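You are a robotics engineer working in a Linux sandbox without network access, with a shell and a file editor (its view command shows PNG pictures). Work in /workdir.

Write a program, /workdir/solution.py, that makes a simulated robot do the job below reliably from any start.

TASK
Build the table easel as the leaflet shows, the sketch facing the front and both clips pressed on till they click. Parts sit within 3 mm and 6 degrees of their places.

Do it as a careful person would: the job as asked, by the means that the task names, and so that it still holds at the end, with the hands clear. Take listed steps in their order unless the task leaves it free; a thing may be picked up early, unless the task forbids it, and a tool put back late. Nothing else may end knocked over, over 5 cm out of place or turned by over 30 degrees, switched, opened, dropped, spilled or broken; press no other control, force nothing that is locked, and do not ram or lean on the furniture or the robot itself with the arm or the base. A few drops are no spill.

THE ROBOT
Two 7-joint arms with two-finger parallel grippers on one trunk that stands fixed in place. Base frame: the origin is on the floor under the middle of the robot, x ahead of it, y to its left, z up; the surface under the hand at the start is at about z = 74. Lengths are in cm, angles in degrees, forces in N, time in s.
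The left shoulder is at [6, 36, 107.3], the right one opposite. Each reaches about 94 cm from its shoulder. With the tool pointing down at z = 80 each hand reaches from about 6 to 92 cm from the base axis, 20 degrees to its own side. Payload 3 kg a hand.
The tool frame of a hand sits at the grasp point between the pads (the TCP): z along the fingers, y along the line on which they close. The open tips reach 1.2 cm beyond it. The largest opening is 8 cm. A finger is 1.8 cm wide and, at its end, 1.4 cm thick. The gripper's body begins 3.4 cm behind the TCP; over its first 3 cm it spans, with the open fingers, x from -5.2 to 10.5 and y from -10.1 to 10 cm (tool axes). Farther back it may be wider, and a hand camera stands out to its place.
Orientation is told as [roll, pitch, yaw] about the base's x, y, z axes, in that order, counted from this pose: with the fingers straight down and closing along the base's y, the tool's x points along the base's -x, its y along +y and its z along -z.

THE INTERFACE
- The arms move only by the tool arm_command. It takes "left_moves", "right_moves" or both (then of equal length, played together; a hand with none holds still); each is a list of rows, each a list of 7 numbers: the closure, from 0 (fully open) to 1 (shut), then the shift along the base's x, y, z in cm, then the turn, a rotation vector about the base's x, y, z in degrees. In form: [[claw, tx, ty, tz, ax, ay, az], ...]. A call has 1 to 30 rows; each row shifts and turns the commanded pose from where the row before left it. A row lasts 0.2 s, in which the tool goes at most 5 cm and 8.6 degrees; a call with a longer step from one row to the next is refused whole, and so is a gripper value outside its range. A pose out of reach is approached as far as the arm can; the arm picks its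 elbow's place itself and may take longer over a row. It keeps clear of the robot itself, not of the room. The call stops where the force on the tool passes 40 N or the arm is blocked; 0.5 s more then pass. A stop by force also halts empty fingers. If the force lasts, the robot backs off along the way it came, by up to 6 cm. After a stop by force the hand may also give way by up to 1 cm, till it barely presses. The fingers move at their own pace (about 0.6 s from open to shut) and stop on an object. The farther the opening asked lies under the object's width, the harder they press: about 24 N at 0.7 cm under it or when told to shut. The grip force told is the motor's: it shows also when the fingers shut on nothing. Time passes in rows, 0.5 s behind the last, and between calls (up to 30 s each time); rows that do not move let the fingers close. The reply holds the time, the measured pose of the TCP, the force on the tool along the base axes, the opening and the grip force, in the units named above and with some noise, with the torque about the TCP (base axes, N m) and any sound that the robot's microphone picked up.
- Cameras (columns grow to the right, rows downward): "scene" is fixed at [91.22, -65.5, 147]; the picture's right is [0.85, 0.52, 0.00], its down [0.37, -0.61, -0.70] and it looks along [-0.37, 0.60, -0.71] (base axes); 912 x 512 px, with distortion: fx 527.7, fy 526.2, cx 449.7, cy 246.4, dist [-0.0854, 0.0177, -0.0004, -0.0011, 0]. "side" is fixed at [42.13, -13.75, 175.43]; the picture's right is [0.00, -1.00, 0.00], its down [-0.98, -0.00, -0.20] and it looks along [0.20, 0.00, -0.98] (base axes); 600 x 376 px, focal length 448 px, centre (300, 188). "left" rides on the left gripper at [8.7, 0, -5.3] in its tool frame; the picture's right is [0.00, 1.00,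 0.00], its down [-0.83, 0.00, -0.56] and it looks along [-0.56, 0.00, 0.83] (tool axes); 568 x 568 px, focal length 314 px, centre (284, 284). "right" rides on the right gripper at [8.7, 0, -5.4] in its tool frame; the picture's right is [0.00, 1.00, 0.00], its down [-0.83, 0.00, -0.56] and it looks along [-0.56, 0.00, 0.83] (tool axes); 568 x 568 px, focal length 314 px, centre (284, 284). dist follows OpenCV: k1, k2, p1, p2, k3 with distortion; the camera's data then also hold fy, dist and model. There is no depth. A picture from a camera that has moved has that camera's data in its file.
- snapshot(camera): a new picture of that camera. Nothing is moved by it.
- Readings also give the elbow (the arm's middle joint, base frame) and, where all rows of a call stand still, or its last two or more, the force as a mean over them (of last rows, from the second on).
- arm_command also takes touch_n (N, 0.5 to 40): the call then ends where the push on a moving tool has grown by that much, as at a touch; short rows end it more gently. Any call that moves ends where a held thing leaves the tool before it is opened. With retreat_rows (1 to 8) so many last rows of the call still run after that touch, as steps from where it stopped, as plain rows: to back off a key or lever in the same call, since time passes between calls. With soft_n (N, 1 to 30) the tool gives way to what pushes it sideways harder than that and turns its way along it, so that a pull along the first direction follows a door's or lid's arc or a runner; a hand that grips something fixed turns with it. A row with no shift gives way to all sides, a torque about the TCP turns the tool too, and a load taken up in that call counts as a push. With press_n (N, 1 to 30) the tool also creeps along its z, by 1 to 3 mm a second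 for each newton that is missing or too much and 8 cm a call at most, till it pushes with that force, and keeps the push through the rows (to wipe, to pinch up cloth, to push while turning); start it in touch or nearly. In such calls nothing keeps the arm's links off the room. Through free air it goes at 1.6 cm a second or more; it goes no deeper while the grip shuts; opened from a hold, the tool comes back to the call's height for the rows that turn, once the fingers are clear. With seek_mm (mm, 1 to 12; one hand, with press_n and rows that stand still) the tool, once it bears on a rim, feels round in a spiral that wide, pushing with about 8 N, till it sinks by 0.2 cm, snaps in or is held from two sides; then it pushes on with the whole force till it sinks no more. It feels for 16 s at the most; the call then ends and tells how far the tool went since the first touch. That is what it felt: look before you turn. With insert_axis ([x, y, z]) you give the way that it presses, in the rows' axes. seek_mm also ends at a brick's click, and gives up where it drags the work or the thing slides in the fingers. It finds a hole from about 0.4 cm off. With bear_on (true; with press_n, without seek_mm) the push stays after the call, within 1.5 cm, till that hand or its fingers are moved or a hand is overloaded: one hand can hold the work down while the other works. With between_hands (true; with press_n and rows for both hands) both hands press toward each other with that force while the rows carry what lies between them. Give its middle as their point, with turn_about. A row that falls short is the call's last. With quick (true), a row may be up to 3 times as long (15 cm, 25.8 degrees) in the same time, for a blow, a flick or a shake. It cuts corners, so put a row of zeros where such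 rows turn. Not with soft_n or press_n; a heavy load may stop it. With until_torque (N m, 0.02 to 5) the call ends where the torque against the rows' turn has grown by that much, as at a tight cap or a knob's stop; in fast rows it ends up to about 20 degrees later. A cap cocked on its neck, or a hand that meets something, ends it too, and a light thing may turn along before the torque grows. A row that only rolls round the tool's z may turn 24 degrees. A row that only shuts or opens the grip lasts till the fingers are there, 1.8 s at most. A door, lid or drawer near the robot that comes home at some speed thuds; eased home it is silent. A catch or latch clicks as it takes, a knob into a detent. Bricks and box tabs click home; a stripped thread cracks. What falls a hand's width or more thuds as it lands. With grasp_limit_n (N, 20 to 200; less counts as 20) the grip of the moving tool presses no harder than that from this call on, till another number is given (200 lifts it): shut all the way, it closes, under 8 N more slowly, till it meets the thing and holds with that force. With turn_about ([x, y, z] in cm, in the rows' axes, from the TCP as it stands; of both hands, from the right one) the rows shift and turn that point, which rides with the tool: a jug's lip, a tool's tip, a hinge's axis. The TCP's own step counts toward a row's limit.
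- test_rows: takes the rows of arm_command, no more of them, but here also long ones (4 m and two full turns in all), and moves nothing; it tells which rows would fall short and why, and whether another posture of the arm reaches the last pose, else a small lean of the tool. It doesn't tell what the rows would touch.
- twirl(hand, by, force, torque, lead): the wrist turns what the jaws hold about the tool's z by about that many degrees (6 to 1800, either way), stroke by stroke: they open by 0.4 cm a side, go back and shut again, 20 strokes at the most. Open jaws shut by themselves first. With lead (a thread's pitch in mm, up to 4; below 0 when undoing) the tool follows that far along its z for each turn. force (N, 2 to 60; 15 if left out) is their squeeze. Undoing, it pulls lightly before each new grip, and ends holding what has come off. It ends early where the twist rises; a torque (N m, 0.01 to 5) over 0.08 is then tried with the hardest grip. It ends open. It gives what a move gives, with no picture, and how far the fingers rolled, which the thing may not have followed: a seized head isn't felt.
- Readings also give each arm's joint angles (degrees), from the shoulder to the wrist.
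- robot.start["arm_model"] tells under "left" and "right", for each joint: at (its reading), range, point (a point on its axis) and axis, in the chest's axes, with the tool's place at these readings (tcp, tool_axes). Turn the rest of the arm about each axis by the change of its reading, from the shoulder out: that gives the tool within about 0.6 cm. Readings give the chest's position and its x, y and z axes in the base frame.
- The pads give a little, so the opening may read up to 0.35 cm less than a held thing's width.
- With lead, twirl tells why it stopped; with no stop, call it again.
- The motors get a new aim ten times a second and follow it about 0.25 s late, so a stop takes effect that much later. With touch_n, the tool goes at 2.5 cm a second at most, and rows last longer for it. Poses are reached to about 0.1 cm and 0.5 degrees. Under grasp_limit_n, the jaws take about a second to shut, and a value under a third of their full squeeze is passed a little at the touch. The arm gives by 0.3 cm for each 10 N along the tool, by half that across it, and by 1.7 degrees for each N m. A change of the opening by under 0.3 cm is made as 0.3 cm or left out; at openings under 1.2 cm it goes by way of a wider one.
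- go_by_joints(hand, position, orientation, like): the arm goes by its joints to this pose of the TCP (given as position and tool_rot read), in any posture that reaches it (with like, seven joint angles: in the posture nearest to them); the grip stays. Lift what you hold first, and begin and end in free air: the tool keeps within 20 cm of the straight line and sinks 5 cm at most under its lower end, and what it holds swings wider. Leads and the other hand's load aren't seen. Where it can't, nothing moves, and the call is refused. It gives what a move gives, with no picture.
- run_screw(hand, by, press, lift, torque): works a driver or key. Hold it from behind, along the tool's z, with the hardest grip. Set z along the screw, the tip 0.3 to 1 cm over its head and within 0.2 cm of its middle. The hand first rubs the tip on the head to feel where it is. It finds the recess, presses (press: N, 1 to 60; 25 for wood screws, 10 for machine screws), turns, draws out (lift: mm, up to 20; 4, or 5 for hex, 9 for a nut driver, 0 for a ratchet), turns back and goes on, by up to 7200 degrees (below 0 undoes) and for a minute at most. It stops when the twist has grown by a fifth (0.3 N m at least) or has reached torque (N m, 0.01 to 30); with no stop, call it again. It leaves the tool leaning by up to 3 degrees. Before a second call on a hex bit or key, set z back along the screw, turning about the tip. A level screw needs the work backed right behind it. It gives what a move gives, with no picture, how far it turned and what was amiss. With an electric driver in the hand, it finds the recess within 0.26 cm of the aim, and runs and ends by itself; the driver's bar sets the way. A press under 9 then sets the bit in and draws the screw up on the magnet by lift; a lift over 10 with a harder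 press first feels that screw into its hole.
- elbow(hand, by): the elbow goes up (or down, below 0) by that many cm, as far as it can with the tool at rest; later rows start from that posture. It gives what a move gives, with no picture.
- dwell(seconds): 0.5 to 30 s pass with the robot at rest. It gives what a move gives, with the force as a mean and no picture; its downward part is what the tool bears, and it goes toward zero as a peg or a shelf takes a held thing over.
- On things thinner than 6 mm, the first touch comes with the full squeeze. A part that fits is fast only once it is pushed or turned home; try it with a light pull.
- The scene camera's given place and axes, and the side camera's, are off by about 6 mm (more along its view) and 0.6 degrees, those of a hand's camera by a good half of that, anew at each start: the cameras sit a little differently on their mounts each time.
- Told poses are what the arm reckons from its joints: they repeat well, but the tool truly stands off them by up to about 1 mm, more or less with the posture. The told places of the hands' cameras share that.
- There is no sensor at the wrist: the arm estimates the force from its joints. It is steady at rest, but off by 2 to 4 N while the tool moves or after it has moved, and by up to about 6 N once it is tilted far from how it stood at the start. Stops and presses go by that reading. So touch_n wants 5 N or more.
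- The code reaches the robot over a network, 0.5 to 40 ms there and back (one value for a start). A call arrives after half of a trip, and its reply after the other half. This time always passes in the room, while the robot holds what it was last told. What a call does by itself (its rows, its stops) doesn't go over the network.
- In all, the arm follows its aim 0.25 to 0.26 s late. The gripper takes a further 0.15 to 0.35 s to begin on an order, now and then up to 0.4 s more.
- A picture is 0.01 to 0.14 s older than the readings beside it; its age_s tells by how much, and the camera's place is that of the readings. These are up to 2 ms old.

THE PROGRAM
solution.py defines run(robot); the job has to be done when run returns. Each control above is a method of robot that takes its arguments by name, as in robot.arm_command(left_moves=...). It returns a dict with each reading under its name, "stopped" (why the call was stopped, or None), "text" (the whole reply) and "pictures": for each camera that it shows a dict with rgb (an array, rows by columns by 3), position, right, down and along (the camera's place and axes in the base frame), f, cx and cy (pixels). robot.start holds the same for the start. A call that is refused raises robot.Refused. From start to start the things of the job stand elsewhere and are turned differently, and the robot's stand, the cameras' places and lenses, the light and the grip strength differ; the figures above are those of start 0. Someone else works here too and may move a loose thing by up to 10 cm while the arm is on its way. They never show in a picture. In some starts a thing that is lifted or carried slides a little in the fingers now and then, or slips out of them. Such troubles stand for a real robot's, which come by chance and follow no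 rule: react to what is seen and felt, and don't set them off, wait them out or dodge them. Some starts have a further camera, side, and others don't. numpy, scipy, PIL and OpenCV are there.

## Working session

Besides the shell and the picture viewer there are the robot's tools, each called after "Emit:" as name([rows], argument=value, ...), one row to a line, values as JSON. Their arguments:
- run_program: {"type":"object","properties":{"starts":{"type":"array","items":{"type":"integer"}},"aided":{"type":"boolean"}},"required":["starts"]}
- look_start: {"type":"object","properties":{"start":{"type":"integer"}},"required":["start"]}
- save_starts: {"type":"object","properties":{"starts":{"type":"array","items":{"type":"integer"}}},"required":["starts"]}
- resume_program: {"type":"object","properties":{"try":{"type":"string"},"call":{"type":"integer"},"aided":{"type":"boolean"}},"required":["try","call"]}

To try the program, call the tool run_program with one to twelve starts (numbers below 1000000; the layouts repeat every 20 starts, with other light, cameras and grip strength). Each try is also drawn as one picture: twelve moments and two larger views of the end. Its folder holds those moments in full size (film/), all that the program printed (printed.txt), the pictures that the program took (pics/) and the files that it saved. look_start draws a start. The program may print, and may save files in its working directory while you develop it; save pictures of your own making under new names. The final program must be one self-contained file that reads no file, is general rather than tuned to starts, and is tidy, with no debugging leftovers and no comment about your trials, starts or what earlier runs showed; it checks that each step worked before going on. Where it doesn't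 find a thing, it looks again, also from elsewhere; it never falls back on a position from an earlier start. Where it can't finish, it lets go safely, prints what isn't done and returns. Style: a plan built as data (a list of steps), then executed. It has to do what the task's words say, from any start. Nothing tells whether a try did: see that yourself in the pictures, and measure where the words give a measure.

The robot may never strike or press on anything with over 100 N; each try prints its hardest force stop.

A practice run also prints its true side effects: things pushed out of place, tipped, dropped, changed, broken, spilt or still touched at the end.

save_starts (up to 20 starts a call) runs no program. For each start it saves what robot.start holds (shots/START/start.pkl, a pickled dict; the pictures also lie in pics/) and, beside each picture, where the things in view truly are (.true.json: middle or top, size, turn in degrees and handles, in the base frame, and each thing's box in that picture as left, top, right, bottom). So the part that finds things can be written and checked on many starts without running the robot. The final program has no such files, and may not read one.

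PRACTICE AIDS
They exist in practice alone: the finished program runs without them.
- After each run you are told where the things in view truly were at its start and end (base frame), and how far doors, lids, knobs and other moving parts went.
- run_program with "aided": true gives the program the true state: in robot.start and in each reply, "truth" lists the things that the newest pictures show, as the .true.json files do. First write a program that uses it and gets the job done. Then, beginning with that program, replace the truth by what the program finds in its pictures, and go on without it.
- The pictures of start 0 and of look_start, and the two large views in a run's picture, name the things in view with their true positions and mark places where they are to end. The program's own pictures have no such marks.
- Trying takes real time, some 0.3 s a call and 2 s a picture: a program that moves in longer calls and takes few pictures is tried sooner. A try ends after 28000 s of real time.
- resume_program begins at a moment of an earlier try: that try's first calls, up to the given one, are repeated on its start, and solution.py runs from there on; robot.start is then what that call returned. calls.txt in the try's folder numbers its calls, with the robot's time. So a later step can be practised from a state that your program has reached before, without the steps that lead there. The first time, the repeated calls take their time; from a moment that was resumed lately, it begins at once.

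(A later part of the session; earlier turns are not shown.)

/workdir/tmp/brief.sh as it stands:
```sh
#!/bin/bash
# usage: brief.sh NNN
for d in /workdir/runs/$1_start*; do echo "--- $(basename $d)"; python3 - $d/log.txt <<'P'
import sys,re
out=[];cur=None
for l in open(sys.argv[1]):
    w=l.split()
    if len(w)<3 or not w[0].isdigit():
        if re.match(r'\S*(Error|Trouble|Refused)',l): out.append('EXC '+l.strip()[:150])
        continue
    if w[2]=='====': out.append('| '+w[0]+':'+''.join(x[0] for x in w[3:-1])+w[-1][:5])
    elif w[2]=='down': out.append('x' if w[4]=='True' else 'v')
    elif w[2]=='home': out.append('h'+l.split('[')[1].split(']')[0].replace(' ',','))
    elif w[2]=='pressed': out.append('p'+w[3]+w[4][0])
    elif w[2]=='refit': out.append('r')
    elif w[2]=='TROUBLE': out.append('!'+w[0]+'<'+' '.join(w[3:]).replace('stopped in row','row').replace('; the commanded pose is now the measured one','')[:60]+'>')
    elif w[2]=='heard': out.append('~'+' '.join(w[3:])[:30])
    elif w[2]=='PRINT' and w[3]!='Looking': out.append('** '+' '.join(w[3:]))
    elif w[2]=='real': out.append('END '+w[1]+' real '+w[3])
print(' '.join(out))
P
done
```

Emit:
run_program(starts=[82,83,84,85,86,87,88,89,90,91,92,93], aided=true)

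```text
start 82: the program ran to its end; ended at 589 s after 465 calls; force stops 0; side effects: none; picture: runs/047_start82/film.png
truly, at the start (base frame, cm): easel base middle [67.9, 4.7, 75.0], turned -92.0 degrees; easel side middle [60.1, 34.2, 82.1], turned -94.0 degrees; easel side middle [59.6, 26.2, 82.1], turned -94.0 degrees; cross rail middle [43.4, 9.0, 75.4], turned -47.0 degrees; cross rail middle [54.1, 2.9, 75.4], turned -94.0 degrees; pencil ledge middle [45.7, -24.9, 75.1], turned -33.0 degrees; drawing board middle [67.4, -23.0, 82.2], turned -89.0 degrees; stump cup middle [86.6, -20.9, 77.0], turned -7.0 degrees; board clip middle [60.2, -19.1, 77.9], turned -89.0 degrees; board clip middle [60.3, -27.1, 77.9], turned -89.0 degrees; board holder middle [63.4, -23.0, 76.0], turned -89.0 degrees; slotted rack middle [54.9, 30.5, 74.9], turned -94.0 degrees; eraser pack middle [67.0, -42.0, 74.9], turned -83.0 degrees; brown mailer left inner wall middle [49.6, -46.6, 74.1], turned to 0.0 degrees (shut 90.0, open 0.0); brown mailer left wall top middle [49.6, -49.5, 74.1], turned to 0.0 degrees (shut 90.0, open 0.0); brown mailer left back ear middle [58.0, -52.9, 74.1], turned to 0.0 degrees (shut 90.0, open 0.0)
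truly, at the end (base frame, cm): easel base middle [67.9, 4.7, 75.0], turned -92.0 degrees; easel side middle [68.1, 13.2, 82.3], turned -92.0 degrees; easel side middle [67.7, 1.2, 82.3], turned -92.0 degrees; cross rail middle [70.2, 7.2, 88.4], turned -92.0 degrees; cross rail middle [72.8, 7.0, 78.0], turned -92.0 degrees; pencil ledge middle [63.9, 7.3, 78.9], turned -92.0 degrees; drawing board middle [67.3, 7.2, 86.8], turned -92.0 degrees; stump cup middle [70.6, -4.5, 77.8], turned 89.0 degrees; board clip middle [69.9, 12.6, 93.5], turned -92.0 degrees; board clip middle [69.6, 1.6, 93.5], turned -92.0 degrees; slotted rack middle [54.9, 30.5, 74.9], turned -94.0 degrees; board holder middle [63.4, -23.0, 76.0], turned -90.0 degrees; brown mailer left inner wall middle [49.6, -46.6, 74.1], turned to 0.0 degrees (shut 90.0, open 0.0)
truly, parts that move: brown mailer left inner wall turns from 90 (shut) to 0 (open) degrees: 0 at the start, 0 to 0 on the way, 0 at the end; brown mailer left wall top turns from 90 (shut) to 0 (open) degrees: 0 at the start, 0 to 0 on the way, 0 at the end; brown mailer left back ear turns from 90 (shut) to 0 (open) degrees: 0 at the start, 0 to 0 on the way, 0 at the end; brown mailer left outer wall turns from 90 (shut) to 0 (open) degrees: -0 at the start, -0 to -0 on the way, -0 at the end; brown mailer left front ear turns from 90 (shut) to 0 (open) degrees: -0 at the start, -0 to -0 on the way, -0 at the end; brown mailer front wall turns from 90 (shut) to 0 (open) degrees: 0 at the start, 0 to 0 on the way, 0 at the end
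The easel is built.

start 83: the program ran to its end; ended at 710 s after 533 calls; force stops 0; side effects: none; picture: runs/047_start83/film.png
truly, at the start (base frame, cm): easel base middle [65.5, 0.0, 75.0], turned -90.0 degrees; easel side middle [74.5, 26.9, 82.1], turned -98.0 degrees; easel side middle [73.4, 19.0, 82.1], turned -98.0 degrees; cross rail middle [50.6, 16.2, 74.4], turned -91.0 degrees; cross rail middle [54.3, 20.9, 74.4], turned 87.0 degrees; pencil ledge middle [61.3, -27.6, 75.1], turned 91.0 degrees; drawing board middle [81.4, -29.4, 82.2], turned -93.0 degrees; stump cup middle [85.9, 1.8, 77.0], turned 13.0 degrees; board clip middle [74.4, -25.1, 77.9], turned -93.0 degrees; board clip middle [74.0, -33.1, 77.9], turned -93.0 degrees; slotted rack middle [69.0, 23.6, 74.9], turned -98.0 degrees; board holder middle [77.4, -29.2, 76.0], turned -93.0 degrees; eraser pack middle [77.0, -47.0, 74.9], turned -83.0 degrees; brown mailer left inner wall middle [59.6, -51.6, 74.1], turned to 0.0 degrees (shut 90.0, open 0.0); brown mailer left wall top middle [59.6, -54.5, 74.1], turned to 0.0 degrees (shut 90.0, open 0.0)
truly, at the end (base frame, cm): easel base middle [65.5, 0.0, 75.0], turned -90.0 degrees; easel side middle [65.4, 8.6, 82.3], turned -90.0 degrees; easel side middle [65.4, -3.5, 82.3], turned -90.0 degrees; cross rail middle [70.2, 2.6, 78.0], turned 90.0 degrees; cross rail middle [67.7, 2.6, 88.4], turned -90.0 degrees; pencil ledge middle [61.4, 2.5, 78.9], turned -90.0 degrees; drawing board middle [64.8, 2.6, 86.8], turned -90.0 degrees; stump cup middle [85.9, 1.8, 77.0], turned 13.0 degrees; board clip middle [67.2, 8.1, 93.5], turned -90.0 degrees; board clip middle [67.2, -2.9, 93.5], turned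 -90.0 degrees
truly, parts that move: brown mailer left inner wall turns from 90 (shut) to 0 (open) degrees: 0 at the start, 0 to 0 on the way, 0 at the end; brown mailer left wall top turns from 90 (shut) to 0 (open) degrees: 0 at the start, 0 to 0 on the way, 0 at the end; brown mailer left front ear turns from 90 (shut) to 0 (open) degrees: -0 at the start, -0 to -0 on the way, -0 at the end; brown mailer front wall turns from 90 (shut) to 0 (open) degrees: 0 at the start, 0 to 0 on the way, 0 at the end; brown mailer left outer wall turns from 90 (shut) to 0 (open) degrees: -0 at the start, -0 to -0 on the way, -0 at the end; brown mailer left back ear turns from 90 (shut) to 0 (open) degrees: 0 at the start, 0 to 0 on the way, 0 at the end
Not done: cup.

start 84: the program ran to its end; ended at 562 s after 455 calls; force stops 0; side effects: none; picture: runs/047_start84/film.png
truly, at the start (base frame, cm): easel base middle [52.0, 10.3, 75.0], turned 2.0 degrees; easel side middle [60.2, 36.0, 82.1], turned -83.0 degrees; easel side middle [61.2, 28.1, 82.1], turned -83.0 degrees; cross rail middle [39.4, 27.8, 75.4], turned 84.0 degrees; cross rail middle [45.9, 30.2, 76.2], turned -83.0 degrees; pencil ledge middle [43.0, -3.6, 75.1], turned 9.0 degrees; drawing board middle [61.2, -21.7, 82.2], turned -98.0 degrees; stump cup middle [69.1, 7.4, 77.0], turned -131.0 degrees; board clip middle [54.7, -16.7, 77.9], turned -98.0 degrees; board clip middle [53.5, -24.7, 77.9], turned -98.0 degrees; slotted rack middle [55.8, 31.4, 74.9], turned -83.0 degrees; board holder middle [57.2, -21.2, 76.0], turned -98.0 degrees; eraser pack middle [62.0, -37.0, 74.9], turned -83.0 degrees; brown mailer left inner wall middle [44.6, -41.6, 74.1], turned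 to 0.0 degrees (shut 90.0, open 0.0); brown mailer left wall top middle [44.6, -44.5, 74.1], turned to 0.0 degrees (shut 90.0, open 0.0)
truly, at the end (base frame, cm): easel base middle [52.0, 10.3, 75.0], turned 2.0 degrees; easel side middle [55.5, 10.4, 82.3], turned 2.0 degrees; easel side middle [43.5, 10.1, 82.3], turned 2.0 degrees; cross rail middle [49.4, 12.4, 88.4], turned 2.0 degrees; cross rail middle [49.4, 15.0, 78.0], turned -178.0 degrees; pencil ledge middle [49.6, 6.2, 78.9], turned 2.0 degrees; drawing board middle [49.6, 9.6, 86.8], turned 2.0 degrees; stump cup middle [61.1, 13.5, 77.8], turned -179.0 degrees; board clip middle [44.1, 11.9, 93.5], turned 1.0 degrees; board clip middle [55.1, 12.2, 93.5], turned -178.0 degrees; slotted rack middle [55.8, 31.4, 74.9], turned -83.0 degrees; board holder middle [57.2, -21.1, 76.0], turned -98.0 degrees; brown mailer left inner wall middle [44.6, -41.6, 74.1], turned to 0.0 degrees (shut 90.0, open 0.0); brown mailer left wall top middle [44.6, -44.5, 74.1], turned to 0.0 degrees (shut 90.0, open 0.0); eraser pack middle [62.0, -37.0, 74.9], turned -83.0 degrees; brown mailer left outer wall middle [44.6, -47.5, 74.1], turned to -0.0 degrees (shut 90.0, open 0.0)
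truly, parts that move: brown mailer left inner wall turns from 90 (shut) to 0 (open) degrees: 0 at the start, 0 to 0 on the way, 0 at the end; brown mailer left wall top turns from 90 (shut) to 0 (open) degrees: 0 at the start, 0 to 0 on the way, 0 at the end; brown mailer left outer wall turns from 90 (shut) to 0 (open) degrees: -0 at the start, -0 to -0 on the way, -0 at the end; brown mailer left lid wing turns from 90 (shut) to 0 (open) degrees: 0 at the start, 0 to 0 on the way, 0 at the end; brown mailer front wall turns from 90 (shut) to 0 (open) degrees: 0 at the start, 0 to 0 on the way, 0 at the end; brown mailer left front ear turns from 90 (shut) to 0 (open) degrees: -0 at the start, -0 to -0 on the way, -0 at the end; brown mailer left back ear turns from 90 (shut) to 0 (open) degrees: 0 at the start, 0 to 0 on the way, 0 at the end; brown mailer right front ear turns from 90 (shut) to 0 (open) degrees: -0 at the start, -0 to -0 on the way, -0 at the end
The easel is built.

start 85: the program ran to its end; ended at 1519 s after 987 calls; force stops 0; side effects: none; picture: runs/047_start85/film.png
truly, at the start (base frame, cm): easel base middle [43.6, 7.3, 75.0], turned -90.0 degrees; easel side middle [52.5, 33.5, 82.1], turned -90.0 degrees; easel side middle [52.5, 25.5, 82.1], turned -90.0 degrees; cross rail middle [61.1, 12.1, 75.4], turned -118.0 degrees; cross rail middle [28.6, 28.9, 75.4], turned 82.0 degrees; pencil ledge middle [31.5, 8.0, 75.1], turned -90.0 degrees; drawing board middle [50.1, -22.1, 82.2], turned -115.0 degrees; stump cup middle [30.8, -14.5, 77.0], turned -38.0 degrees; board clip middle [45.3, -15.4, 77.9], turned -115.0 degrees; board clip middle [41.9, -22.7, 77.9], turned -115.0 degrees; slotted rack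 middle [47.5, 29.5, 74.9], turned -90.0 degrees; board holder middle [46.5, -20.4, 76.0], turned -115.0 degrees; eraser pack middle [57.0, -42.0, 74.9], turned -83.0 degrees; easel leaflet middle [76.9, 7.9, 87.3], turned -90.0 degrees
truly, at the end (base frame, cm): easel base middle [43.2, 7.7, 75.0], turned -92.0 degrees; easel side middle [43.4, 16.2, 82.3], turned -92.0 degrees; easel side middle [43.1, 4.2, 82.3], turned -92.0 degrees; cross rail middle [48.0, 10.1, 78.0], turned 88.0 degrees; cross rail middle [45.4, 10.2, 88.4], turned 88.0 degrees; pencil ledge middle [39.2, 10.3, 78.9], turned -92.0 degrees; drawing board middle [42.6, 10.3, 86.8], turned -92.0 degrees; stump cup middle [58.0, 0.2, 77.0], turned 0.0 degrees; board clip middle [45.2, 15.7, 93.5], turned -92.0 degrees; board clip middle [44.9, 4.7, 93.5], turned -92.0 degrees; slotted rack middle [47.5, 29.5, 74.9], turned -90.0 degrees; board holder middle [46.4, -20.3, 76.0], turned -115.0 degrees; eraser pack middle [57.0, -42.0, 74.9], turned -83.0 degrees; brown mailer left inner wall middle [39.6, -46.6, 74.1], turned to 0.0 degrees (shut 90.0, open 0.0)
truly, parts that move: brown mailer left inner wall turns from 90 (shut) to 0 (open) degrees: 0 at the start, 0 to 0 on the way, 0 at the end; brown mailer left wall top turns from 90 (shut) to 0 (open) degrees: 0 at the start, 0 to 0 on the way, 0 at the end; brown mailer left back ear turns from 90 (shut) to 0 (open) degrees: 0 at the start, 0 to 0 on the way, 0 at the end; brown mailer left outer wall turns from 90 (shut) to 0 (open) degrees: -0 at the start, -0 to -0 on the way, -0 at the end; brown mailer left front ear turns from 90 (shut) to 0 (open) degrees: -0 at the start, -0 to -0 on the way, -0 at the end; brown mailer left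 lid wing turns from 90 (shut) to 0 (open) degrees: 0 at the start, 0 to 0 on the way, 0 at the end; brown mailer front wall turns from 90 (shut) to 0 (open) degrees: 0 at the start, 0 to 0 on the way, 0 at the end; brown mailer lid turns from 90 (shut) to 0 (open) degrees: -0 at the start, -0 to -0 on the way, -0 at the end
Not done: cup.

start 86: the program ran to its end; ended at 717 s after 550 calls; force stops 0; side effects: none; picture: runs/047_start86/film.png
truly, at the start (base frame, cm): easel base middle [54.5, 10.6, 75.0], turned -83.0 degrees; easel side middle [59.1, 37.6, 82.1], turned -90.0 degrees; easel side middle [59.1, 29.6, 82.1], turned -90.0 degrees; cross rail middle [49.1, 33.7, 76.2], turned -90.0 degrees; cross rail middle [37.1, 32.5, 75.4], turned -87.0 degrees; pencil ledge middle [40.2, 1.3, 75.1], turned -100.0 degrees; drawing board middle [71.3, -15.9, 82.2], turned -102.0 degrees; stump cup middle [67.7, 15.0, 77.0], turned 48.0 degrees; board clip middle [65.0, -10.6, 77.9], turned -102.0 degrees; board clip middle [63.4, -18.4, 77.9], turned -102.0 degrees; board holder middle [67.4, -15.1, 76.0], turned -102.0 degrees; eraser pack middle [67.0, -37.0, 74.9], turned -83.0 degrees; slotted rack middle [54.1, 33.6, 74.9], turned -90.0 degrees; brown mailer left inner wall middle [49.6, -41.6, 74.1], turned to 0.0 degrees (shut 90.0, open 0.0); brown mailer left back ear middle [58.0, -47.9, 74.1], turned to 0.0 degrees (shut 90.0, open 0.0); brown mailer left lid wing middle [66.7, -49.3, 74.1], turned to 0.0 degrees (shut 90.0, open 0.0)
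truly, at the end (base frame, cm): easel base middle [54.5, 10.6, 75.0], turned -83.0 degrees; easel side middle [53.4, 19.0, 82.3], turned -83.0 degrees; easel side middle [54.8, 7.1, 82.3], turned -83.0 degrees; cross rail middle [58.9, 13.6, 78.0], turned -84.0 degrees; cross rail middle [56.3, 13.3, 88.4], turned -83.0 degrees; pencil ledge middle [50.2, 12.6, 78.9], turned -83.0 degrees; drawing board middle [53.5, 13.0, 86.8], turned -83.0 degrees; stump cup middle [58.6, 1.8, 77.8], turned -83.0 degrees; board clip middle [55.3, 18.8, 93.5], turned -83.0 degrees; board clip middle [56.5, 7.8, 93.5], turned -84.0 degrees; slotted rack middle [54.1, 33.6, 74.9], turned -90.0 degrees; brown mailer left inner wall middle [49.6, -41.6, 74.1], turned to 0.0 degrees (shut 90.0, open 0.0); brown mailer left wall top middle [49.6, -44.5, 74.1], turned to 0.0 degrees (shut 90.0, open 0.0)
truly, parts that move: brown mailer left inner wall turns from 90 (shut) to 0 (open) degrees: 0 at the start, 0 to 0 on the way, 0 at the end; brown mailer left back ear turns from 90 (shut) to 0 (open) degrees: 0 at the start, 0 to 0 on the way, 0 at the end; brown mailer left lid wing turns from 90 (shut) to 0 (open) degrees: 0 at the start, 0 to 0 on the way, 0 at the end; brown mailer left wall top turns from 90 (shut) to 0 (open) degrees: 0 at the start, 0 to 0 on the way, 0 at the end; brown mailer left outer wall turns from 90 (shut) to 0 (open) degrees: -0 at the start, -0 to -0 on the way, -0 at the end; brown mailer left front ear turns from 90 (shut) to 0 (open) degrees: -0 at the start, -0 to -0 on the way, -0 at the end; brown mailer front wall turns from 90 (shut) to 0 (open) degrees: 0 at the start, 0 to 0 on the way, 0 at the end; brown mailer right front ear turns from 90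 (shut) to 0 (open) degrees: -0 at the start, -0 to -0 on the way, -0 at the end
The easel is built.

start 87: the program ran to its end; ended at 611 s after 452 calls; force stops 0; side effects: none; picture: runs/047_start87/film.png
truly, at the start (base frame, cm): easel base middle [49.0, 7.0, 75.0], turned -15.0 degrees; easel side middle [49.7, 34.5, 82.1], turned -91.0 degrees; easel side middle [49.5, 26.5, 82.1], turned -91.0 degrees; cross rail middle [39.6, 30.8, 76.2], turned -91.0 degrees; cross rail middle [27.6, 25.1, 75.4], turned -86.0 degrees; pencil ledge middle [29.3, 5.0, 75.1], turned -91.0 degrees; drawing board middle [57.4, -15.2, 82.2], turned -62.0 degrees; stump cup middle [29.2, -12.8, 77.0], turned 65.0 degrees; board clip middle [49.2, -15.1, 77.9], turned -62.0 degrees; board clip middle [53.0, -22.2, 77.9], turned -62.0 degrees; slotted rack middle [44.6, 30.7, 74.9], turned -91.0 degrees; board holder middle [53.9, -17.1, 76.0], turned -62.0 degrees; easel leaflet middle [76.7, 3.6, 87.3], turned -87.0 degrees; eraser pack middle [57.0, -42.0, 74.9], turned -83.0 degrees
truly, at the end (base frame, cm): easel base middle [49.0, 7.0, 75.0], turned -15.0 degrees; easel side middle [40.8, 9.1, 82.3], turned -15.0 degrees; easel side middle [52.4, 6.0, 82.3], turned -15.0 degrees; cross rail middle [47.2, 9.7, 88.4], turned -15.0 degrees; cross rail middle [47.9, 12.2, 78.0], turned 165.0 degrees; pencil ledge middle [45.6, 3.7, 78.9], turned -15.0 degrees; drawing board middle [46.5, 7.0, 86.8], turned -15.0 degrees; stump cup middle [58.7, 7.5, 77.8], turned 165.0 degrees; board clip middle [41.9, 10.7, 93.5], turned 165.0 degrees; board clip middle [52.5, 7.8, 93.5], turned 165.0 degrees; slotted rack middle [44.6, 30.7, 74.9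], turned -91.0 degrees; board holder middle [53.9, -17.1, 76.0], turned -62.0 degrees; eraser pack middle [57.0, -42.0, 74.9], turned -83.0 degrees; brown mailer left inner wall middle [39.6, -46.6, 74.1], turned to 0.0 degrees (shut 90.0, open 0.0)
truly, parts that move: brown mailer left inner wall turns from 90 (shut) to 0 (open) degrees: 0 at the start, 0 to 0 on the way, 0 at the end; brown mailer left wall top turns from 90 (shut) to 0 (open) degrees: 0 at the start, 0 to 0 on the way, 0 at the end; brown mailer left back ear turns from 90 (shut) to 0 (open) degrees: 0 at the start, 0 to 0 on the way, 0 at the end; brown mailer left outer wall turns from 90 (shut) to 0 (open) degrees: -0 at the start, -0 to -0 on the way, -0 at the end; brown mailer left front ear turns from 90 (shut) to 0 (open) degrees: -0 at the start, -0 to -0 on the way, -0 at the end; brown mailer front wall turns from 90 (shut) to 0 (open) degrees: 0 at the start, 0 to 0 on the way, 0 at the end; brown mailer left lid wing turns from 90 (shut) to 0 (open) degrees: 0 at the start, 0 to 0 on the way, 0 at the end
The easel is built.

start 88: the program ran to its end; ended at 642 s after 498 calls; force stops 0; side effects: none; picture: runs/047_start88/film.png
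truly, at the start (base frame, cm): easel base middle [65.8, 4.4, 75.0], turned 45.0 degrees; easel side middle [76.4, 34.7, 82.1], turned -90.0 degrees; easel side middle [76.4, 26.7, 82.1], turned -90.0 degrees; cross rail middle [53.7, 33.1, 75.4], turned -66.0 degrees; cross rail middle [61.4, 30.6, 76.2], turned -90.0 degrees; pencil ledge middle [47.5, -9.4, 75.1], turned -87.0 degrees; drawing board middle [81.4, -21.1, 82.2], turned -80.0 degrees; stump cup middle [63.3, -33.1, 77.0], turned 39.0 degrees; board clip middle [73.6, -18.4, 77.9], turned -80.0 degrees; board clip middle [75.0, -26.2, 77.9], turned -80.0 degrees; slotted rack middle [71.4, 30.7, 74.9], turned -90.0 degrees; board holder middle [77.5, -21.8, 76.0], turned -80.0 degrees; brown mailer left inner wall middle [59.6, -46.6, 74.1], turned to 0.0 degrees (shut 90.0, open 0.0)
truly, at the end (base frame, cm): easel base middle [65.8, 4.4, 75.0], turned 45.0 degrees; easel side middle [68.3, 6.8, 82.3], turned 45.0 degrees; easel side middle [59.8, -1.7, 82.3], turned 45.0 degrees; cross rail middle [60.7, 5.9, 78.0], turned 45.0 degrees; cross rail middle [62.5, 4.1, 88.4], turned 45.0 degrees; pencil ledge middle [66.9, -0.3, 78.9], turned 45.0 degrees; drawing board middle [64.5, 2.2, 86.8], turned 45.0 degrees; stump cup middle [70.2, 13.0, 77.8], turned -46.0 degrees; board clip middle [66.7, 7.8, 93.5], turned 46.0 degrees; board clip middle [58.9, -0.1, 93.5], turned -135.0 degrees
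truly, parts that move: brown mailer left inner wall turns from 90 (shut) to 0 (open) degrees: 0 at the start, 0 to 0 on the way, 0 at the end; brown mailer left wall top turns from 90 (shut) to 0 (open) degrees: 0 at the start, 0 to 0 on the way, 0 at the end; brown mailer left outer wall turns from 90 (shut) to 0 (open) degrees: -0 at the start, -0 to -0 on the way, -0 at the end; brown mailer left front ear turns from 90 (shut) to 0 (open) degrees: -0 at the start, -0 to -0 on the way, -0 at the end; brown mailer front wall turns from 90 (shut) to 0 (open) degrees: 0 at the start, 0 to 0 on the way, 0 at the end; brown mailer left lid wing turns from 90 (shut) to 0 (open) degrees: 0 at the start, 0 to 0 on the way, 0 at the end; brown mailer left back ear turns from 90 (shut) to 0 (open) degrees: 0 at the start, 0 to 0 on the way, 0 at the end
The easel is built.

start 89: the program ran to its end; ended at 607 s after 494 calls; force stops 0; side effects: none; picture: runs/047_start89/film.png
truly, at the start (base frame, cm): easel base middle [53.2, -5.1, 75.0], turned -39.0 degrees; easel side middle [58.1, 22.9, 82.1], turned -93.0 degrees; easel side middle [57.7, 15.0, 82.1], turned -93.0 degrees; cross rail middle [71.5, 10.4, 75.4], turned -105.0 degrees; cross rail middle [42.9, 19.6, 76.2], turned -93.0 degrees; pencil ledge middle [34.1, 3.0, 75.1], turned -79.0 degrees; drawing board middle [63.6, -35.1, 82.2], turned -124.0 degrees; stump cup middle [34.4, -11.6, 77.0], turned -107.0 degrees; board clip middle [59.8, -27.8, 77.9], turned -124.0 degrees; board clip middle [55.4, -34.4, 77.9], turned -124.0 degrees; board holder middle [60.2, -32.9, 76.0], turned -124.0 degrees; eraser pack middle [62.0, -52.0, 74.9], turned -83.0 degrees; brown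 mailer left inner wall middle [44.6, -56.6, 74.1], turned to 0.0 degrees (shut 90.0, open 0.0); slotted rack middle [52.9, 19.2, 74.9], turned -93.0 degrees; brown mailer left wall top middle [44.6, -59.5, 74.1], turned to 0.0 degrees (shut 90.0, open 0.0); brown mailer left back ear middle [53.0, -62.9, 74.1], turned to 0.0 degrees (shut 90.0, open 0.0)
truly, at the end (base frame, cm): easel base middle [53.2, -5.1, 75.0], turned -39.0 degrees; easel side middle [46.6, 0.2, 82.3], turned -39.0 degrees; easel side middle [56.0, -7.3, 82.3], turned -39.0 degrees; cross rail middle [52.7, -1.9, 88.4], turned 141.0 degrees; cross rail middle [54.4, 0.2, 78.0], turned -39.0 degrees; pencil ledge middle [48.8, -6.6, 78.9], turned -39.0 degrees; drawing board middle [51.0, -4.1, 86.8], turned -39.0 degrees; stump cup middle [62.3, -8.6, 77.8], turned -130.0 degrees; board clip middle [48.2, 1.3, 93.5], turned 141.0 degrees; board clip middle [56.8, -5.7, 93.5], turned -39.0 degrees; slotted rack middle [52.9, 19.2, 74.9], turned -93.0 degrees; board holder middle [60.3, -32.9, 76.0], turned -124.0 degrees
truly, parts that move: brown mailer left inner wall turns from 90 (shut) to 0 (open) degrees: 0 at the start, 0 to 0 on the way, 0 at the end; brown mailer left wall top turns from 90 (shut) to 0 (open) degrees: 0 at the start, 0 to 0 on the way, 0 at the end; brown mailer left back ear turns from 90 (shut) to 0 (open) degrees: 0 at the start, 0 to 0 on the way, 0 at the end; brown mailer left lid wing turns from 90 (shut) to 0 (open) degrees: 0 at the start, 0 to 0 on the way, 0 at the end; brown mailer left front ear turns from 90 (shut) to 0 (open) degrees: -0 at the start, -0 to -0 on the way, -0 at the end; brown mailer left outer wall turns from 90 (shut) to 0 (open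) degrees: -0 at the start, -0 to -0 on the way, -0 at the end; brown mailer front wall turns from 90 (shut) to 0 (open) degrees: 0 at the start, 0 to 0 on the way, 0 at the end
The easel is built.

start 90: the program ran to its end; ended at 1450 s after 670 calls; force stops 0; side effects: ez ledge on the floor; picture: runs/047_start90/film.png
truly, at the start (base frame, cm): easel base middle [49.1, 9.9, 75.0], turned 114.0 degrees; easel side middle [54.3, 38.6, 82.1], turned -90.0 degrees; easel side middle [54.3, 30.6, 82.1], turned -90.0 degrees; cross rail middle [29.2, 22.0, 75.4], turned 71.0 degrees; cross rail middle [39.3, 34.5, 76.2], turned -90.0 degrees; pencil ledge middle [32.5, 2.5, 75.1], turned -92.0 degrees; drawing board middle [47.7, -19.5, 82.2], turned -91.0 degrees; stump cup middle [33.4, -11.1, 77.0], turned 67.0 degrees; board clip middle [40.6, -15.3, 77.9], turned -91.0 degrees; board clip middle [40.3, -23.3, 77.9], turned -91.0 degrees; easel leaflet middle [75.4, -2.0, 87.3], turned -83.0 degrees; slotted rack middle [49.3, 34.6, 74.9], turned -90.0 degrees; board holder middle [43.6, -19.4, 76.0], turned -91.0 degrees; eraser pack middle [57.0, -37.0, 74.9], turned -83.0 degrees
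truly, at the end (base frame, cm): easel base middle [49.1, 9.9, 75.0], turned 114.0 degrees; easel side middle [47.7, 13.1, 82.3], turned 113.0 degrees; easel side middle [52.5, 2.1, 82.3], turned 114.0 degrees; cross rail middle [48.1, 6.8, 88.4], turned 113.0 degrees; cross rail middle [45.7, 5.8, 78.0], turned -67.0 degrees; pencil ledge middle [28.1, -20.0, 1.1], turned -66.0 degrees; drawing board middle [47.7, -19.5, 82.2], turned -91.0 degrees; stump cup middle [33.4, -11.1, 77.0], turned 67.0 degrees; board clip middle [40.6, -15.3, 77.9], turned -91.0 degrees; board clip middle [40.3, -23.3, 77.9], turned -91.0 degrees; board holder middle [43.6, -19.4, 76.0], turned -91.0 degrees; slotted rack middle [49.2, 34.6, 74.9], turned -89.0 degrees; eraser pack middle [57.0, -37.0, 74.9], turned -83.0 degrees; brown mailer left inner wall middle [39.6, -41.6, 74.1], turned to 0.0 degrees (shut 90.0, open 0.0); brown mailer left wall top middle [39.6, -44.5, 74.1], turned to 0.0 degrees (shut 90.0, open 0.0)
truly, parts that move: brown mailer left inner wall turns from 90 (shut) to 0 (open) degrees: 0 at the start, 0 to 0 on the way, 0 at the end; brown mailer left wall top turns from 90 (shut) to 0 (open) degrees: 0 at the start, 0 to 0 on the way, 0 at the end; brown mailer left outer wall turns from 90 (shut) to 0 (open) degrees: -0 at the start, -0 to -0 on the way, -0 at the end; brown mailer left back ear turns from 90 (shut) to 0 (open) degrees: 0 at the start, 0 to 0 on the way, 0 at the end; brown mailer left lid wing turns from 90 (shut) to 0 (open) degrees: 0 at the start, 0 to 0 on the way, 0 at the end; brown mailer front wall turns from 90 (shut) to 0 (open) degrees: 0 at the start, 0 to 0 on the way, 0 at the end; brown mailer left front ear turns from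 90 (shut) to 0 (open) degrees: -0 at the start, -0 to -0 on the way, -0 at the end; brown mailer back wall turns from 90 (shut) to 0 (open) degrees: -0 at the start, -0 to -0 on the way, -0 at the end
Not done: ledge, board, left clip, right clip, cup.

start 91: the program ran to its end; ended at 910 s after 737 calls; force stops 0; side effects: none; picture: runs/047_start91/film.png
truly, at the start (base frame, cm): easel base middle [55.3, -3.9, 75.0], turned -99.0 degrees; easel side middle [72.5, 33.5, 82.1], turned -90.0 degrees; easel side middle [72.5, 25.5, 82.1], turned -90.0 degrees; cross rail middle [49.8, 22.1, 75.4], turned 94.0 degrees; cross rail middle [57.5, 29.5, 76.2], turned -90.0 degrees; pencil ledge middle [81.2, 7.0, 75.1], turned -53.0 degrees; drawing board middle [78.5, -13.7, 82.2], turned -78.0 degrees; stump cup middle [56.5, -27.7, 77.0], turned -168.0 degrees; board clip middle [70.6, -11.3, 77.9], turned -78.0 degrees; board clip middle [72.3, -19.1, 77.9], turned -78.0 degrees; slotted rack middle [67.5, 29.5, 74.9], turned -90.0 degrees; board holder middle [74.6, -14.5, 76.0], turned -78.0 degrees; eraser pack middle [77.0, -42.0, 74.9], turned -83.0 degrees
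truly, at the end (base frame, cm): easel base middle [55.3, -3.9, 75.0], turned -99.0 degrees; easel side middle [56.7, 4.5, 82.3], turned -99.0 degrees; easel side middle [54.7, -7.4, 82.3], turned -99.0 degrees; cross rail middle [60.4, -2.3, 78.0], turned 81.0 degrees; cross rail middle [57.8, -1.8, 88.4], turned 81.0 degrees; pencil ledge middle [51.7, -0.8, 78.9], turned -99.0 degrees; drawing board middle [55.1, -1.3, 86.8], turned -99.0 degrees; stump cup middle [56.8, -13.5, 77.8], turned 170.0 degrees; board clip middle [58.4, 3.7, 93.5], turned 81.0 degrees; board clip middle [56.6, -7.2, 93.5], turned -100.0 degrees
truly, parts that move: brown mailer left inner wall turns from 90 (shut) to 0 (open) degrees: 0 at the start, 0 to 0 on the way, 0 at the end; brown mailer left wall top turns from 90 (shut) to 0 (open) degrees: 0 at the start, 0 to 0 on the way, 0 at the end; brown mailer left outer wall turns from 90 (shut) to 0 (open) degrees: -0 at the start, -0 to -0 on the way, -0 at the end; brown mailer left front ear turns from 90 (shut) to 0 (open) degrees: -0 at the start, -0 to -0 on the way, -0 at the end; brown mailer front wall turns from 90 (shut) to 0 (open) degrees: 0 at the start, 0 to 0 on the way, 0 at the end; brown mailer left back ear turns from 90 (shut) to 0 (open) degrees: 0 at the start, 0 to 0 on the way, 0 at the end; brown mailer left lid wing turns from 90 (shut) to 0 (open) degrees: 0 at the start, 0 to 0 on the way, 0 at the end
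The easel is built.

start 92: the program ran to its end; ended at 559 s after 462 calls; force stops 0; side effects: none; picture: runs/047_start92/film.png
truly, at the start (base frame, cm): easel base middle [54.6, 3.5, 75.0], turned -92.0 degrees; easel side middle [66.7, 35.0, 82.1], turned -87.0 degrees; easel side middle [67.1, 27.0, 82.1], turned -87.0 degrees; cross rail middle [56.9, 30.5, 76.2], turned -87.0 degrees; cross rail middle [40.8, 10.5, 75.4], turned -111.0 degrees; pencil ledge middle [47.0, -16.2, 75.1], turned -27.0 degrees; drawing board middle [71.2, -25.5, 82.2], turned -110.0 degrees; stump cup middle [72.4, 5.5, 77.0], turned -140.0 degrees; board clip middle [65.8, -19.3, 77.9], turned -110.0 degrees; board clip middle [63.1, -26.9, 77.9], turned -110.0 degrees; board holder middle [67.5, -24.2, 76.0], turned -110.0 degrees; slotted rack middle [61.9, 30.8, 74.9], turned -87.0 degrees; brown mailer left inner wall middle [49.6, -46.6, 74.1], turned to 0.0 degrees (shut 90.0, open 0.0); eraser pack middle [67.0, -42.0, 74.9], turned -83.0 degrees; easel leaflet middle [88.8, -2.9, 87.3], turned -89.0 degrees; brown mailer left wall top middle [49.6, -49.5, 74.1], turned to 0.0 degrees (shut 90.0, open 0.0)
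truly, at the end (base frame, cm): easel base middle [54.6, 3.5, 75.0], turned -92.0 degrees; easel side middle [54.8, 12.0, 82.3], turned -91.0 degrees; easel side middle [54.5, 0.0, 82.3], turned -92.0 degrees; cross rail middle [56.9, 5.9, 88.4], turned -92.0 degrees; cross rail middle [59.5, 5.8, 78.0], turned -92.0 degrees; pencil ledge middle [50.6, 6.1, 78.9], turned -92.0 degrees; drawing board middle [54.0, 6.1, 86.8], turned -92.0 degrees; stump cup middle [57.4, -5.7, 77.8], turned 179.0 degrees; board clip middle [56.6, 11.5, 93.5], turned -92.0 degrees; board clip middle [56.3, 0.5, 93.5], turned -92.0 degrees; slotted rack middle [61.9, 30.8, 74.9], turned -87.0 degrees; brown mailer left inner wall middle [49.6, -46.6, 74.1], turned to 0.0 degrees (shut 90.0, open 0.0)
truly, parts that move: brown mailer left inner wall turns from 90 (shut) to 0 (open) degrees: 0 at the start, 0 to 0 on the way, 0 at the end; brown mailer left wall top turns from 90 (shut) to 0 (open) degrees: 0 at the start, 0 to 0 on the way, 0 at the end; brown mailer left outer wall turns from 90 (shut) to 0 (open) degrees: -0 at the start, -0 to -0 on the way, -0 at the end; brown mailer left back ear turns from 90 (shut) to 0 (open) degrees: 0 at the start, 0 to 0 on the way, 0 at the end; brown mailer left front ear turns from 90 (shut) to 0 (open) degrees: -0 at the start, -0 to -0 on the way, -0 at the end; brown mailer front wall turns from 90 (shut) to 0 (open) degrees: 0 at the start, 0 to 0 on the way, 0 at the end; brown mailer left lid wing turns from 90 (shut) to 0 (open) degrees: 0 at the start, 0 to 0 on the way, 0 at the end
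The easel is built.

start 93: the program ran to its end; ended at 905 s after 696 calls; force stops 0; side effects: none; picture: runs/047_start93/film.png
truly, at the start (base frame, cm): easel base middle [52.0, -8.5, 75.0], turned 78.0 degrees; easel side middle [59.1, 19.8, 82.1], turned -88.0 degrees; easel side middle [59.4, 11.8, 82.1], turned -88.0 degrees; cross rail middle [49.3, 15.5, 76.2], turned -88.0 degrees; cross rail middle [35.7, 16.6, 75.4], turned 114.0 degrees; pencil ledge middle [36.7, -17.5, 75.1], turned -95.0 degrees; drawing board middle [59.6, -35.2, 82.2], turned -57.0 degrees; stump cup middle [40.5, -41.2, 77.0], turned 50.0 degrees; board clip middle [51.4, -35.8, 77.9], turned -57.0 degrees; board clip middle [55.8, -42.5, 77.9], turned -57.0 degrees; board holder middle [56.3, -37.4, 76.0], turned -57.0 degrees; slotted rack middle [54.3, 15.7, 74.9], turned -88.0 degrees; easel leaflet middle [80.9, -20.0, 87.3], turned -98.0 degrees; eraser pack middle [62.0, -57.0, 74.9], turned -83.0 degrees
truly, at the end (base frame, cm): easel base middle [52.1, -8.5, 75.0], turned 78.0 degrees; easel side middle [52.8, -5.1, 82.3], turned 78.0 degrees; easel side middle [50.3, -16.9, 82.3], turned 78.0 degrees; cross rail middle [46.9, -10.0, 78.0], turned -102.0 degrees; cross rail middle [49.4, -10.5, 88.4], turned 78.0 degrees; pencil ledge middle [55.5, -11.9, 78.9], turned 78.0 degrees; drawing board middle [52.2, -11.1, 86.8], turned 78.0 degrees; stump cup middle [51.1, 1.1, 77.8], turned -12.0 degrees; board clip middle [51.0, -5.2, 93.5], turned 78.0 degrees; board clip middle [48.7, -16.0, 93.5], turned 78.0 degrees; slotted rack middle [54.3, 15.7, 74.9], turned -88.0 degrees; board holder middle [56.3, -37.4, 76.0], turned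 -57.0 degrees
truly, parts that move: brown mailer left inner wall turns from 90 (shut) to 0 (open) degrees: 0 at the start, 0 to 0 on the way, 0 at the end; brown mailer left wall top turns from 90 (shut) to 0 (open) degrees: 0 at the start, 0 to 0 on the way, 0 at the end; brown mailer left back ear turns from 90 (shut) to 0 (open) degrees: 0 at the start, 0 to 0 on the way, 0 at the end; brown mailer left outer wall turns from 90 (shut) to 0 (open) degrees: -0 at the start, -0 to -0 on the way, -0 at the end; brown mailer left front ear turns from 90 (shut) to 0 (open) degrees: -0 at the start, -0 to -0 on the way, -0 at the end
The easel is built.
```

```bash
cd /workdir; tmp/brief.sh 047 | sed 's/ h[-0-9.,]*//g; s/~snap //g'; grep -h TRUE runs/047_*/log.txt | cut -c1-260
```

```text
--- 047_start82
| 20:rside v | 59:lside v | 97:lrail v v v v v v | 163:trail v v v v | 219:ledge r v v r | 268:board r r r v | 306:lclip v r v v p18T | 357:rclip v v p18T | 402:cup v ** The easel is built. END 589s real 975.07
--- 047_start83
| 20:rside v | 59:lside v | 97:lrail | 126:lrail v v v v | 170:trail | 200:trail v v v v | 243:ledge v v | 288:board r v | 327:lclip v v r p18T | 381:rclip v r v v p18T | 441:cup !441<no grip leads from where the cup is to its seat> | 463:cup !463<no grip leads from where the cup is to its seat> | 485:cup !485<no grip leads from where the cup is to its seat> | 507:cup !507<no grip leads from where the cup is to its seat> ** Not done: cup. END 710s real 1106.17
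--- 047_start84
| 20:lside v | 59:rside v | 98:lrail v v v v | 153:trail v v v v | 209:ledge v v | 253:board r r r r v | 292:lclip r v v p18T r | 340:rclip r v v p18T | 391:cup v ** The easel is built. END 562s real 922.82
--- 047_start85
| 20:rside v | 59:lside v | 97:lrail v v v v | 153:trail v v v v | 208:ledge v x x v | 264:board v v | 308:lclip r v v p18T | 356:rclip v v p18T | 401:cup v | 491:cup r !509<the part is not where it was> | 516:cup !524<the part is not where it was> | 544:cup !556<the fingers did not get round the part> | 563:cup !576<the fingers did not get round the part> | 596:cup !608<the fingers did not get round the part> | 615:cup !628<the fingers did not get round the part> | 648:cup !660<the fingers did not get round the part> | 667:cup !680<the fingers did not get round the part> | 700:cup !712<the fingers did not get round the part> | 719:cup !732<the fingers did not get round the part> r | 752:cup | 770:cup r r x v r r !811<the part does not go in> | 818:cup x x x r x x x r x r v r r r x x x v !919<the part does not go in> | 938:lside !949<the part did not stay where it was set down> ** Not done: cup. END 1519s real 2480.15
--- 047_start86
| 20:rside v | 59:lside v | 97:lrail r v v v v v | 158:trail !172<row 5 (leftand): theeld thing left the tool> | 202:trail v v v v | 258:ledge v v | 305:board v | 344:lclip v v p18T | 391:rclip v x v v x v p18T | 465:cup | 487:cup v ** The easel is built. END 717s real 1141.26
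--- 047_start87
| 20:rside r v | 59:lside v | 97:lrail r v v v v | 151:trail r v v v v | 207:ledge v v | 250:board v | 289:lclip v x v p18T | 341:rclip r v v p18T | 388:cup v ** The easel is built. END 611s real 1028.79
--- 047_start88
| 20:lside v | 59:rside v | 97:lrail r v v v v | 152:trail r v v v v | 208:ledge v v v v | 264:board v | 303:rclip v v r p18F p30F p18F p30F r r | 363:lclip v x x v v p18T | 434:cup v ** The easel is built. END 642s real 1086.05
--- 047_start89
| 20:rside v | 59:lside v | 97:lrail v v v v x v | 164:trail v v v v | 220:ledge v v | 265:board r v | 303:lclip v v p18T | 348:rclip v v v v x r r v r v r p18T | 432:cup v ** The easel is built. END 607s real 1041.57
--- 047_start90
| 20:lside v | 60:rside v | 100:lrail !114<row 5 (rightand): theeld thing left the tool> | 143:lrail r r v v v v v | 205:trail | 233:trail v v v v | 276:ledge !281<the part is not where it was> | 310:ledge ~thud, thud !324<row 4 (rightand): theeld thing left the tool> | 402:ledge !402<the ledge is not to be seen> | 468:ledge !468<the ledge is not to be seen> | 534:ledge !534<the ledge is not to be seen> | 600:ledge !600<the ledge is not to be seen> ** Not done: ledge, board, left clip, right clip, cup. END 1450s real 2027.96
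--- 047_start91
| 20:rside v | 59:lside v | 97:lrail !111<row 1 (leftand): theeld thing left the tool> | 144:lrail v v v v | 199:trail r v v v v v v v v x v x x v v x v v v v x !344<the part does not go in> | 352:trail v v v v v v v v v v v | 441:ledge !457<row 4 (leftand): theeld thing left the tool> | 484:ledge r v x v | 536:board r v | 575:lclip v r v p18T | 620:rclip v v p18T | 674:cup v ** The easel is built. END 910s real 1419.85
--- 047_start92
| 20:rside v | 59:lside v | 97:lrail v v v v | 152:trail v v v v v | 213:ledge v v v | 263:board v | 301:lclip v v p18T | 346:rclip v v p18T | 400:cup v ** The easel is built. END 559s real 928.67
--- 047_start93
| 20:lside !35<row 4 (rightand): theeld thing left the tool> | 71:lside !86<row 29 (rightand): theeld thing left the tool> | 119:lside r x x x x x x x x x x x x x x x x x !208<the part does not go in> | 215:rside v | 243:lside | 271:lside v | 297:lrail r v v v v | 353:trail v v v v v v v | 426:ledge v v | 471:board v | 511:rclip v x v p18T r r r r | 578:lclip r v v p18T | 634:cup v ** The easel is built. END 904s real 1404.13
465 589s TRUE les [0.03 -0.03 0.03] ris [0.03 -0.02 -0.01] lor [0.05 0.05 -0.03] tor [-0.03 0.12 -0.01] lel [0.06 -0.1 -0.01] bob [0.06 -0.12 -0.03] lec [0.1 0.09 -0.03] ric [0.1 0.17 -0.07] cuc [-0.09 0.04 -0.05]
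533 710s TRUE les [-0.1 -0.05 0] ris [0 -0.05 0] lor [-0.1 -0.08 -0.03] tor [-0.11 0.09 -0.02] lel [0 -0.12 -0.03] bob [-0.11 -0.15 -0.04] lec [-0.11 0.03 -0.06] ric [-0.11 0.04 -0.05] cuc [-11.01 17.42 -0.93]
455 562s TRUE les [0 0.06 0] ris [0 0.04 0] lor [0.03 -0.02 -0.02] tor [-0.04 0.03 -0.01] lel [-0.01 -0.06 -0.03] bob [0.08 -0.11 -0.04] lec [0.15 0.11 -0.05] ric [0.15 0.12 -0.05] cuc [-0.02 -0.02 -0.01]
987 1519s TRUE les [-0.01 -0.07 -0.01] ris [-0.01 0 0] lor [-0.05 -0.08 0] tor [-0.08 -0.09 0] lel [0.02 -0.13 -0.05] bob [-0.09 -0.21 -0.04] lec [-0.08 -0.04 -0.05] ric [-0.07 0 -0.04] cuc [-2.16 12.02 -0.79]
550 717s TRUE les [0.03 -0.12 0] ris [0.01 -0.12 0] lor [0.03 -0.08 0] tor [0.03 -0.1 0] lel [0.01 -0.09 -0.05] bob [0 -0.25 -0.04] lec [-0.05 -0.04 -0.04] ric [0.01 -0.13 -0.04] cuc [0.02 0.04 0]
452 611s TRUE les [0.03 -0.1 -0.01] ris [0.03 -0.06 0] lor [0.07 -0.06 -0.01] tor [0.04 -0.04 -0.01] lel [0.08 -0.12 -0.05] bob [0.07 -0.16 -0.04] lec [0.15 -0.03 -0.06] ric [0.14 -0.05 -0.04] cuc [0.03 0.03 0.01]
498 642s TRUE les [-0.06 -0.07 -0.01] ris [-0.04 -0.09 0] lor [-0.04 -0.13 0] tor [-0.06 -0.09 0] lel [-0.06 -0.15 -0.06] bob [0.01 -0.18 -0.04] lec [-0.08 -0.1 -0.05] ric [0.02 -0.05 -0.04] cuc [-0.01 -0.05 0.01]
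494 607s TRUE les [0.03 -0.08 -0.01] ris [0.05 0.07 0] lor [0.07 0.06 0] tor [0.07 -0.04 0] lel [0.04 0 -0.05] bob [0.15 -0.14 -0.04] lec [0.06 0.01 -0.05] ric [0.14 0.04 -0.04] cuc [0.05 0.06 0.01]
670 1450s TRUE les [-0.01 0.01 0] ris [0 0 0] lor [0.11 -0.04 0] tor [0.07 -0.04 0] lel [-16.51 35.17 -77.84] bob [-23.87 13.53 -4.63] lec [-11.68 16.1 -15.63] ric [-22.68 16.1 -15.63] cuc [-22.15 19.8 -0.8]
737 910s TRUE les [0 0.05 0.01] ris [0.07 0.01 -0.01] lor [0.1 -0.01 -0.02] tor [0.05 -0.01 -0.01] lel [0.04 -0.09 -0.03] bob [-0.01 -0.09 -0.03] lec [0.03 0.12 -0.04] ric [0.08 0.12 -0.06] cuc [0.03 0.06 -0.03]
462 559s TRUE les [0.01 -0.01 0.01] ris [0.01 0 0] lor [0.08 0.04 0] tor [0.06 0.06 0] lel [0.01 -0.11 -0.04] bob [-0.07 -0.18 -0.04] lec [-0.02 0.04 -0.03] ric [-0.02 0.02 -0.05] cuc [-0.07 0.04 -0.02]
696 904s TRUE les [-0.08 0 0.01] ris [-0.02 0.04 -0.01] lor [-0.05 -0.03 0] tor [0 0.03 0] lel [-0.1 -0.08 -0.04] bob [0 -0.16 -0.04] lec [-0.02 -0.02 -0.03] ric [0.03 0 -0.05] cuc [-0.02 -0.01 -0.02]
```

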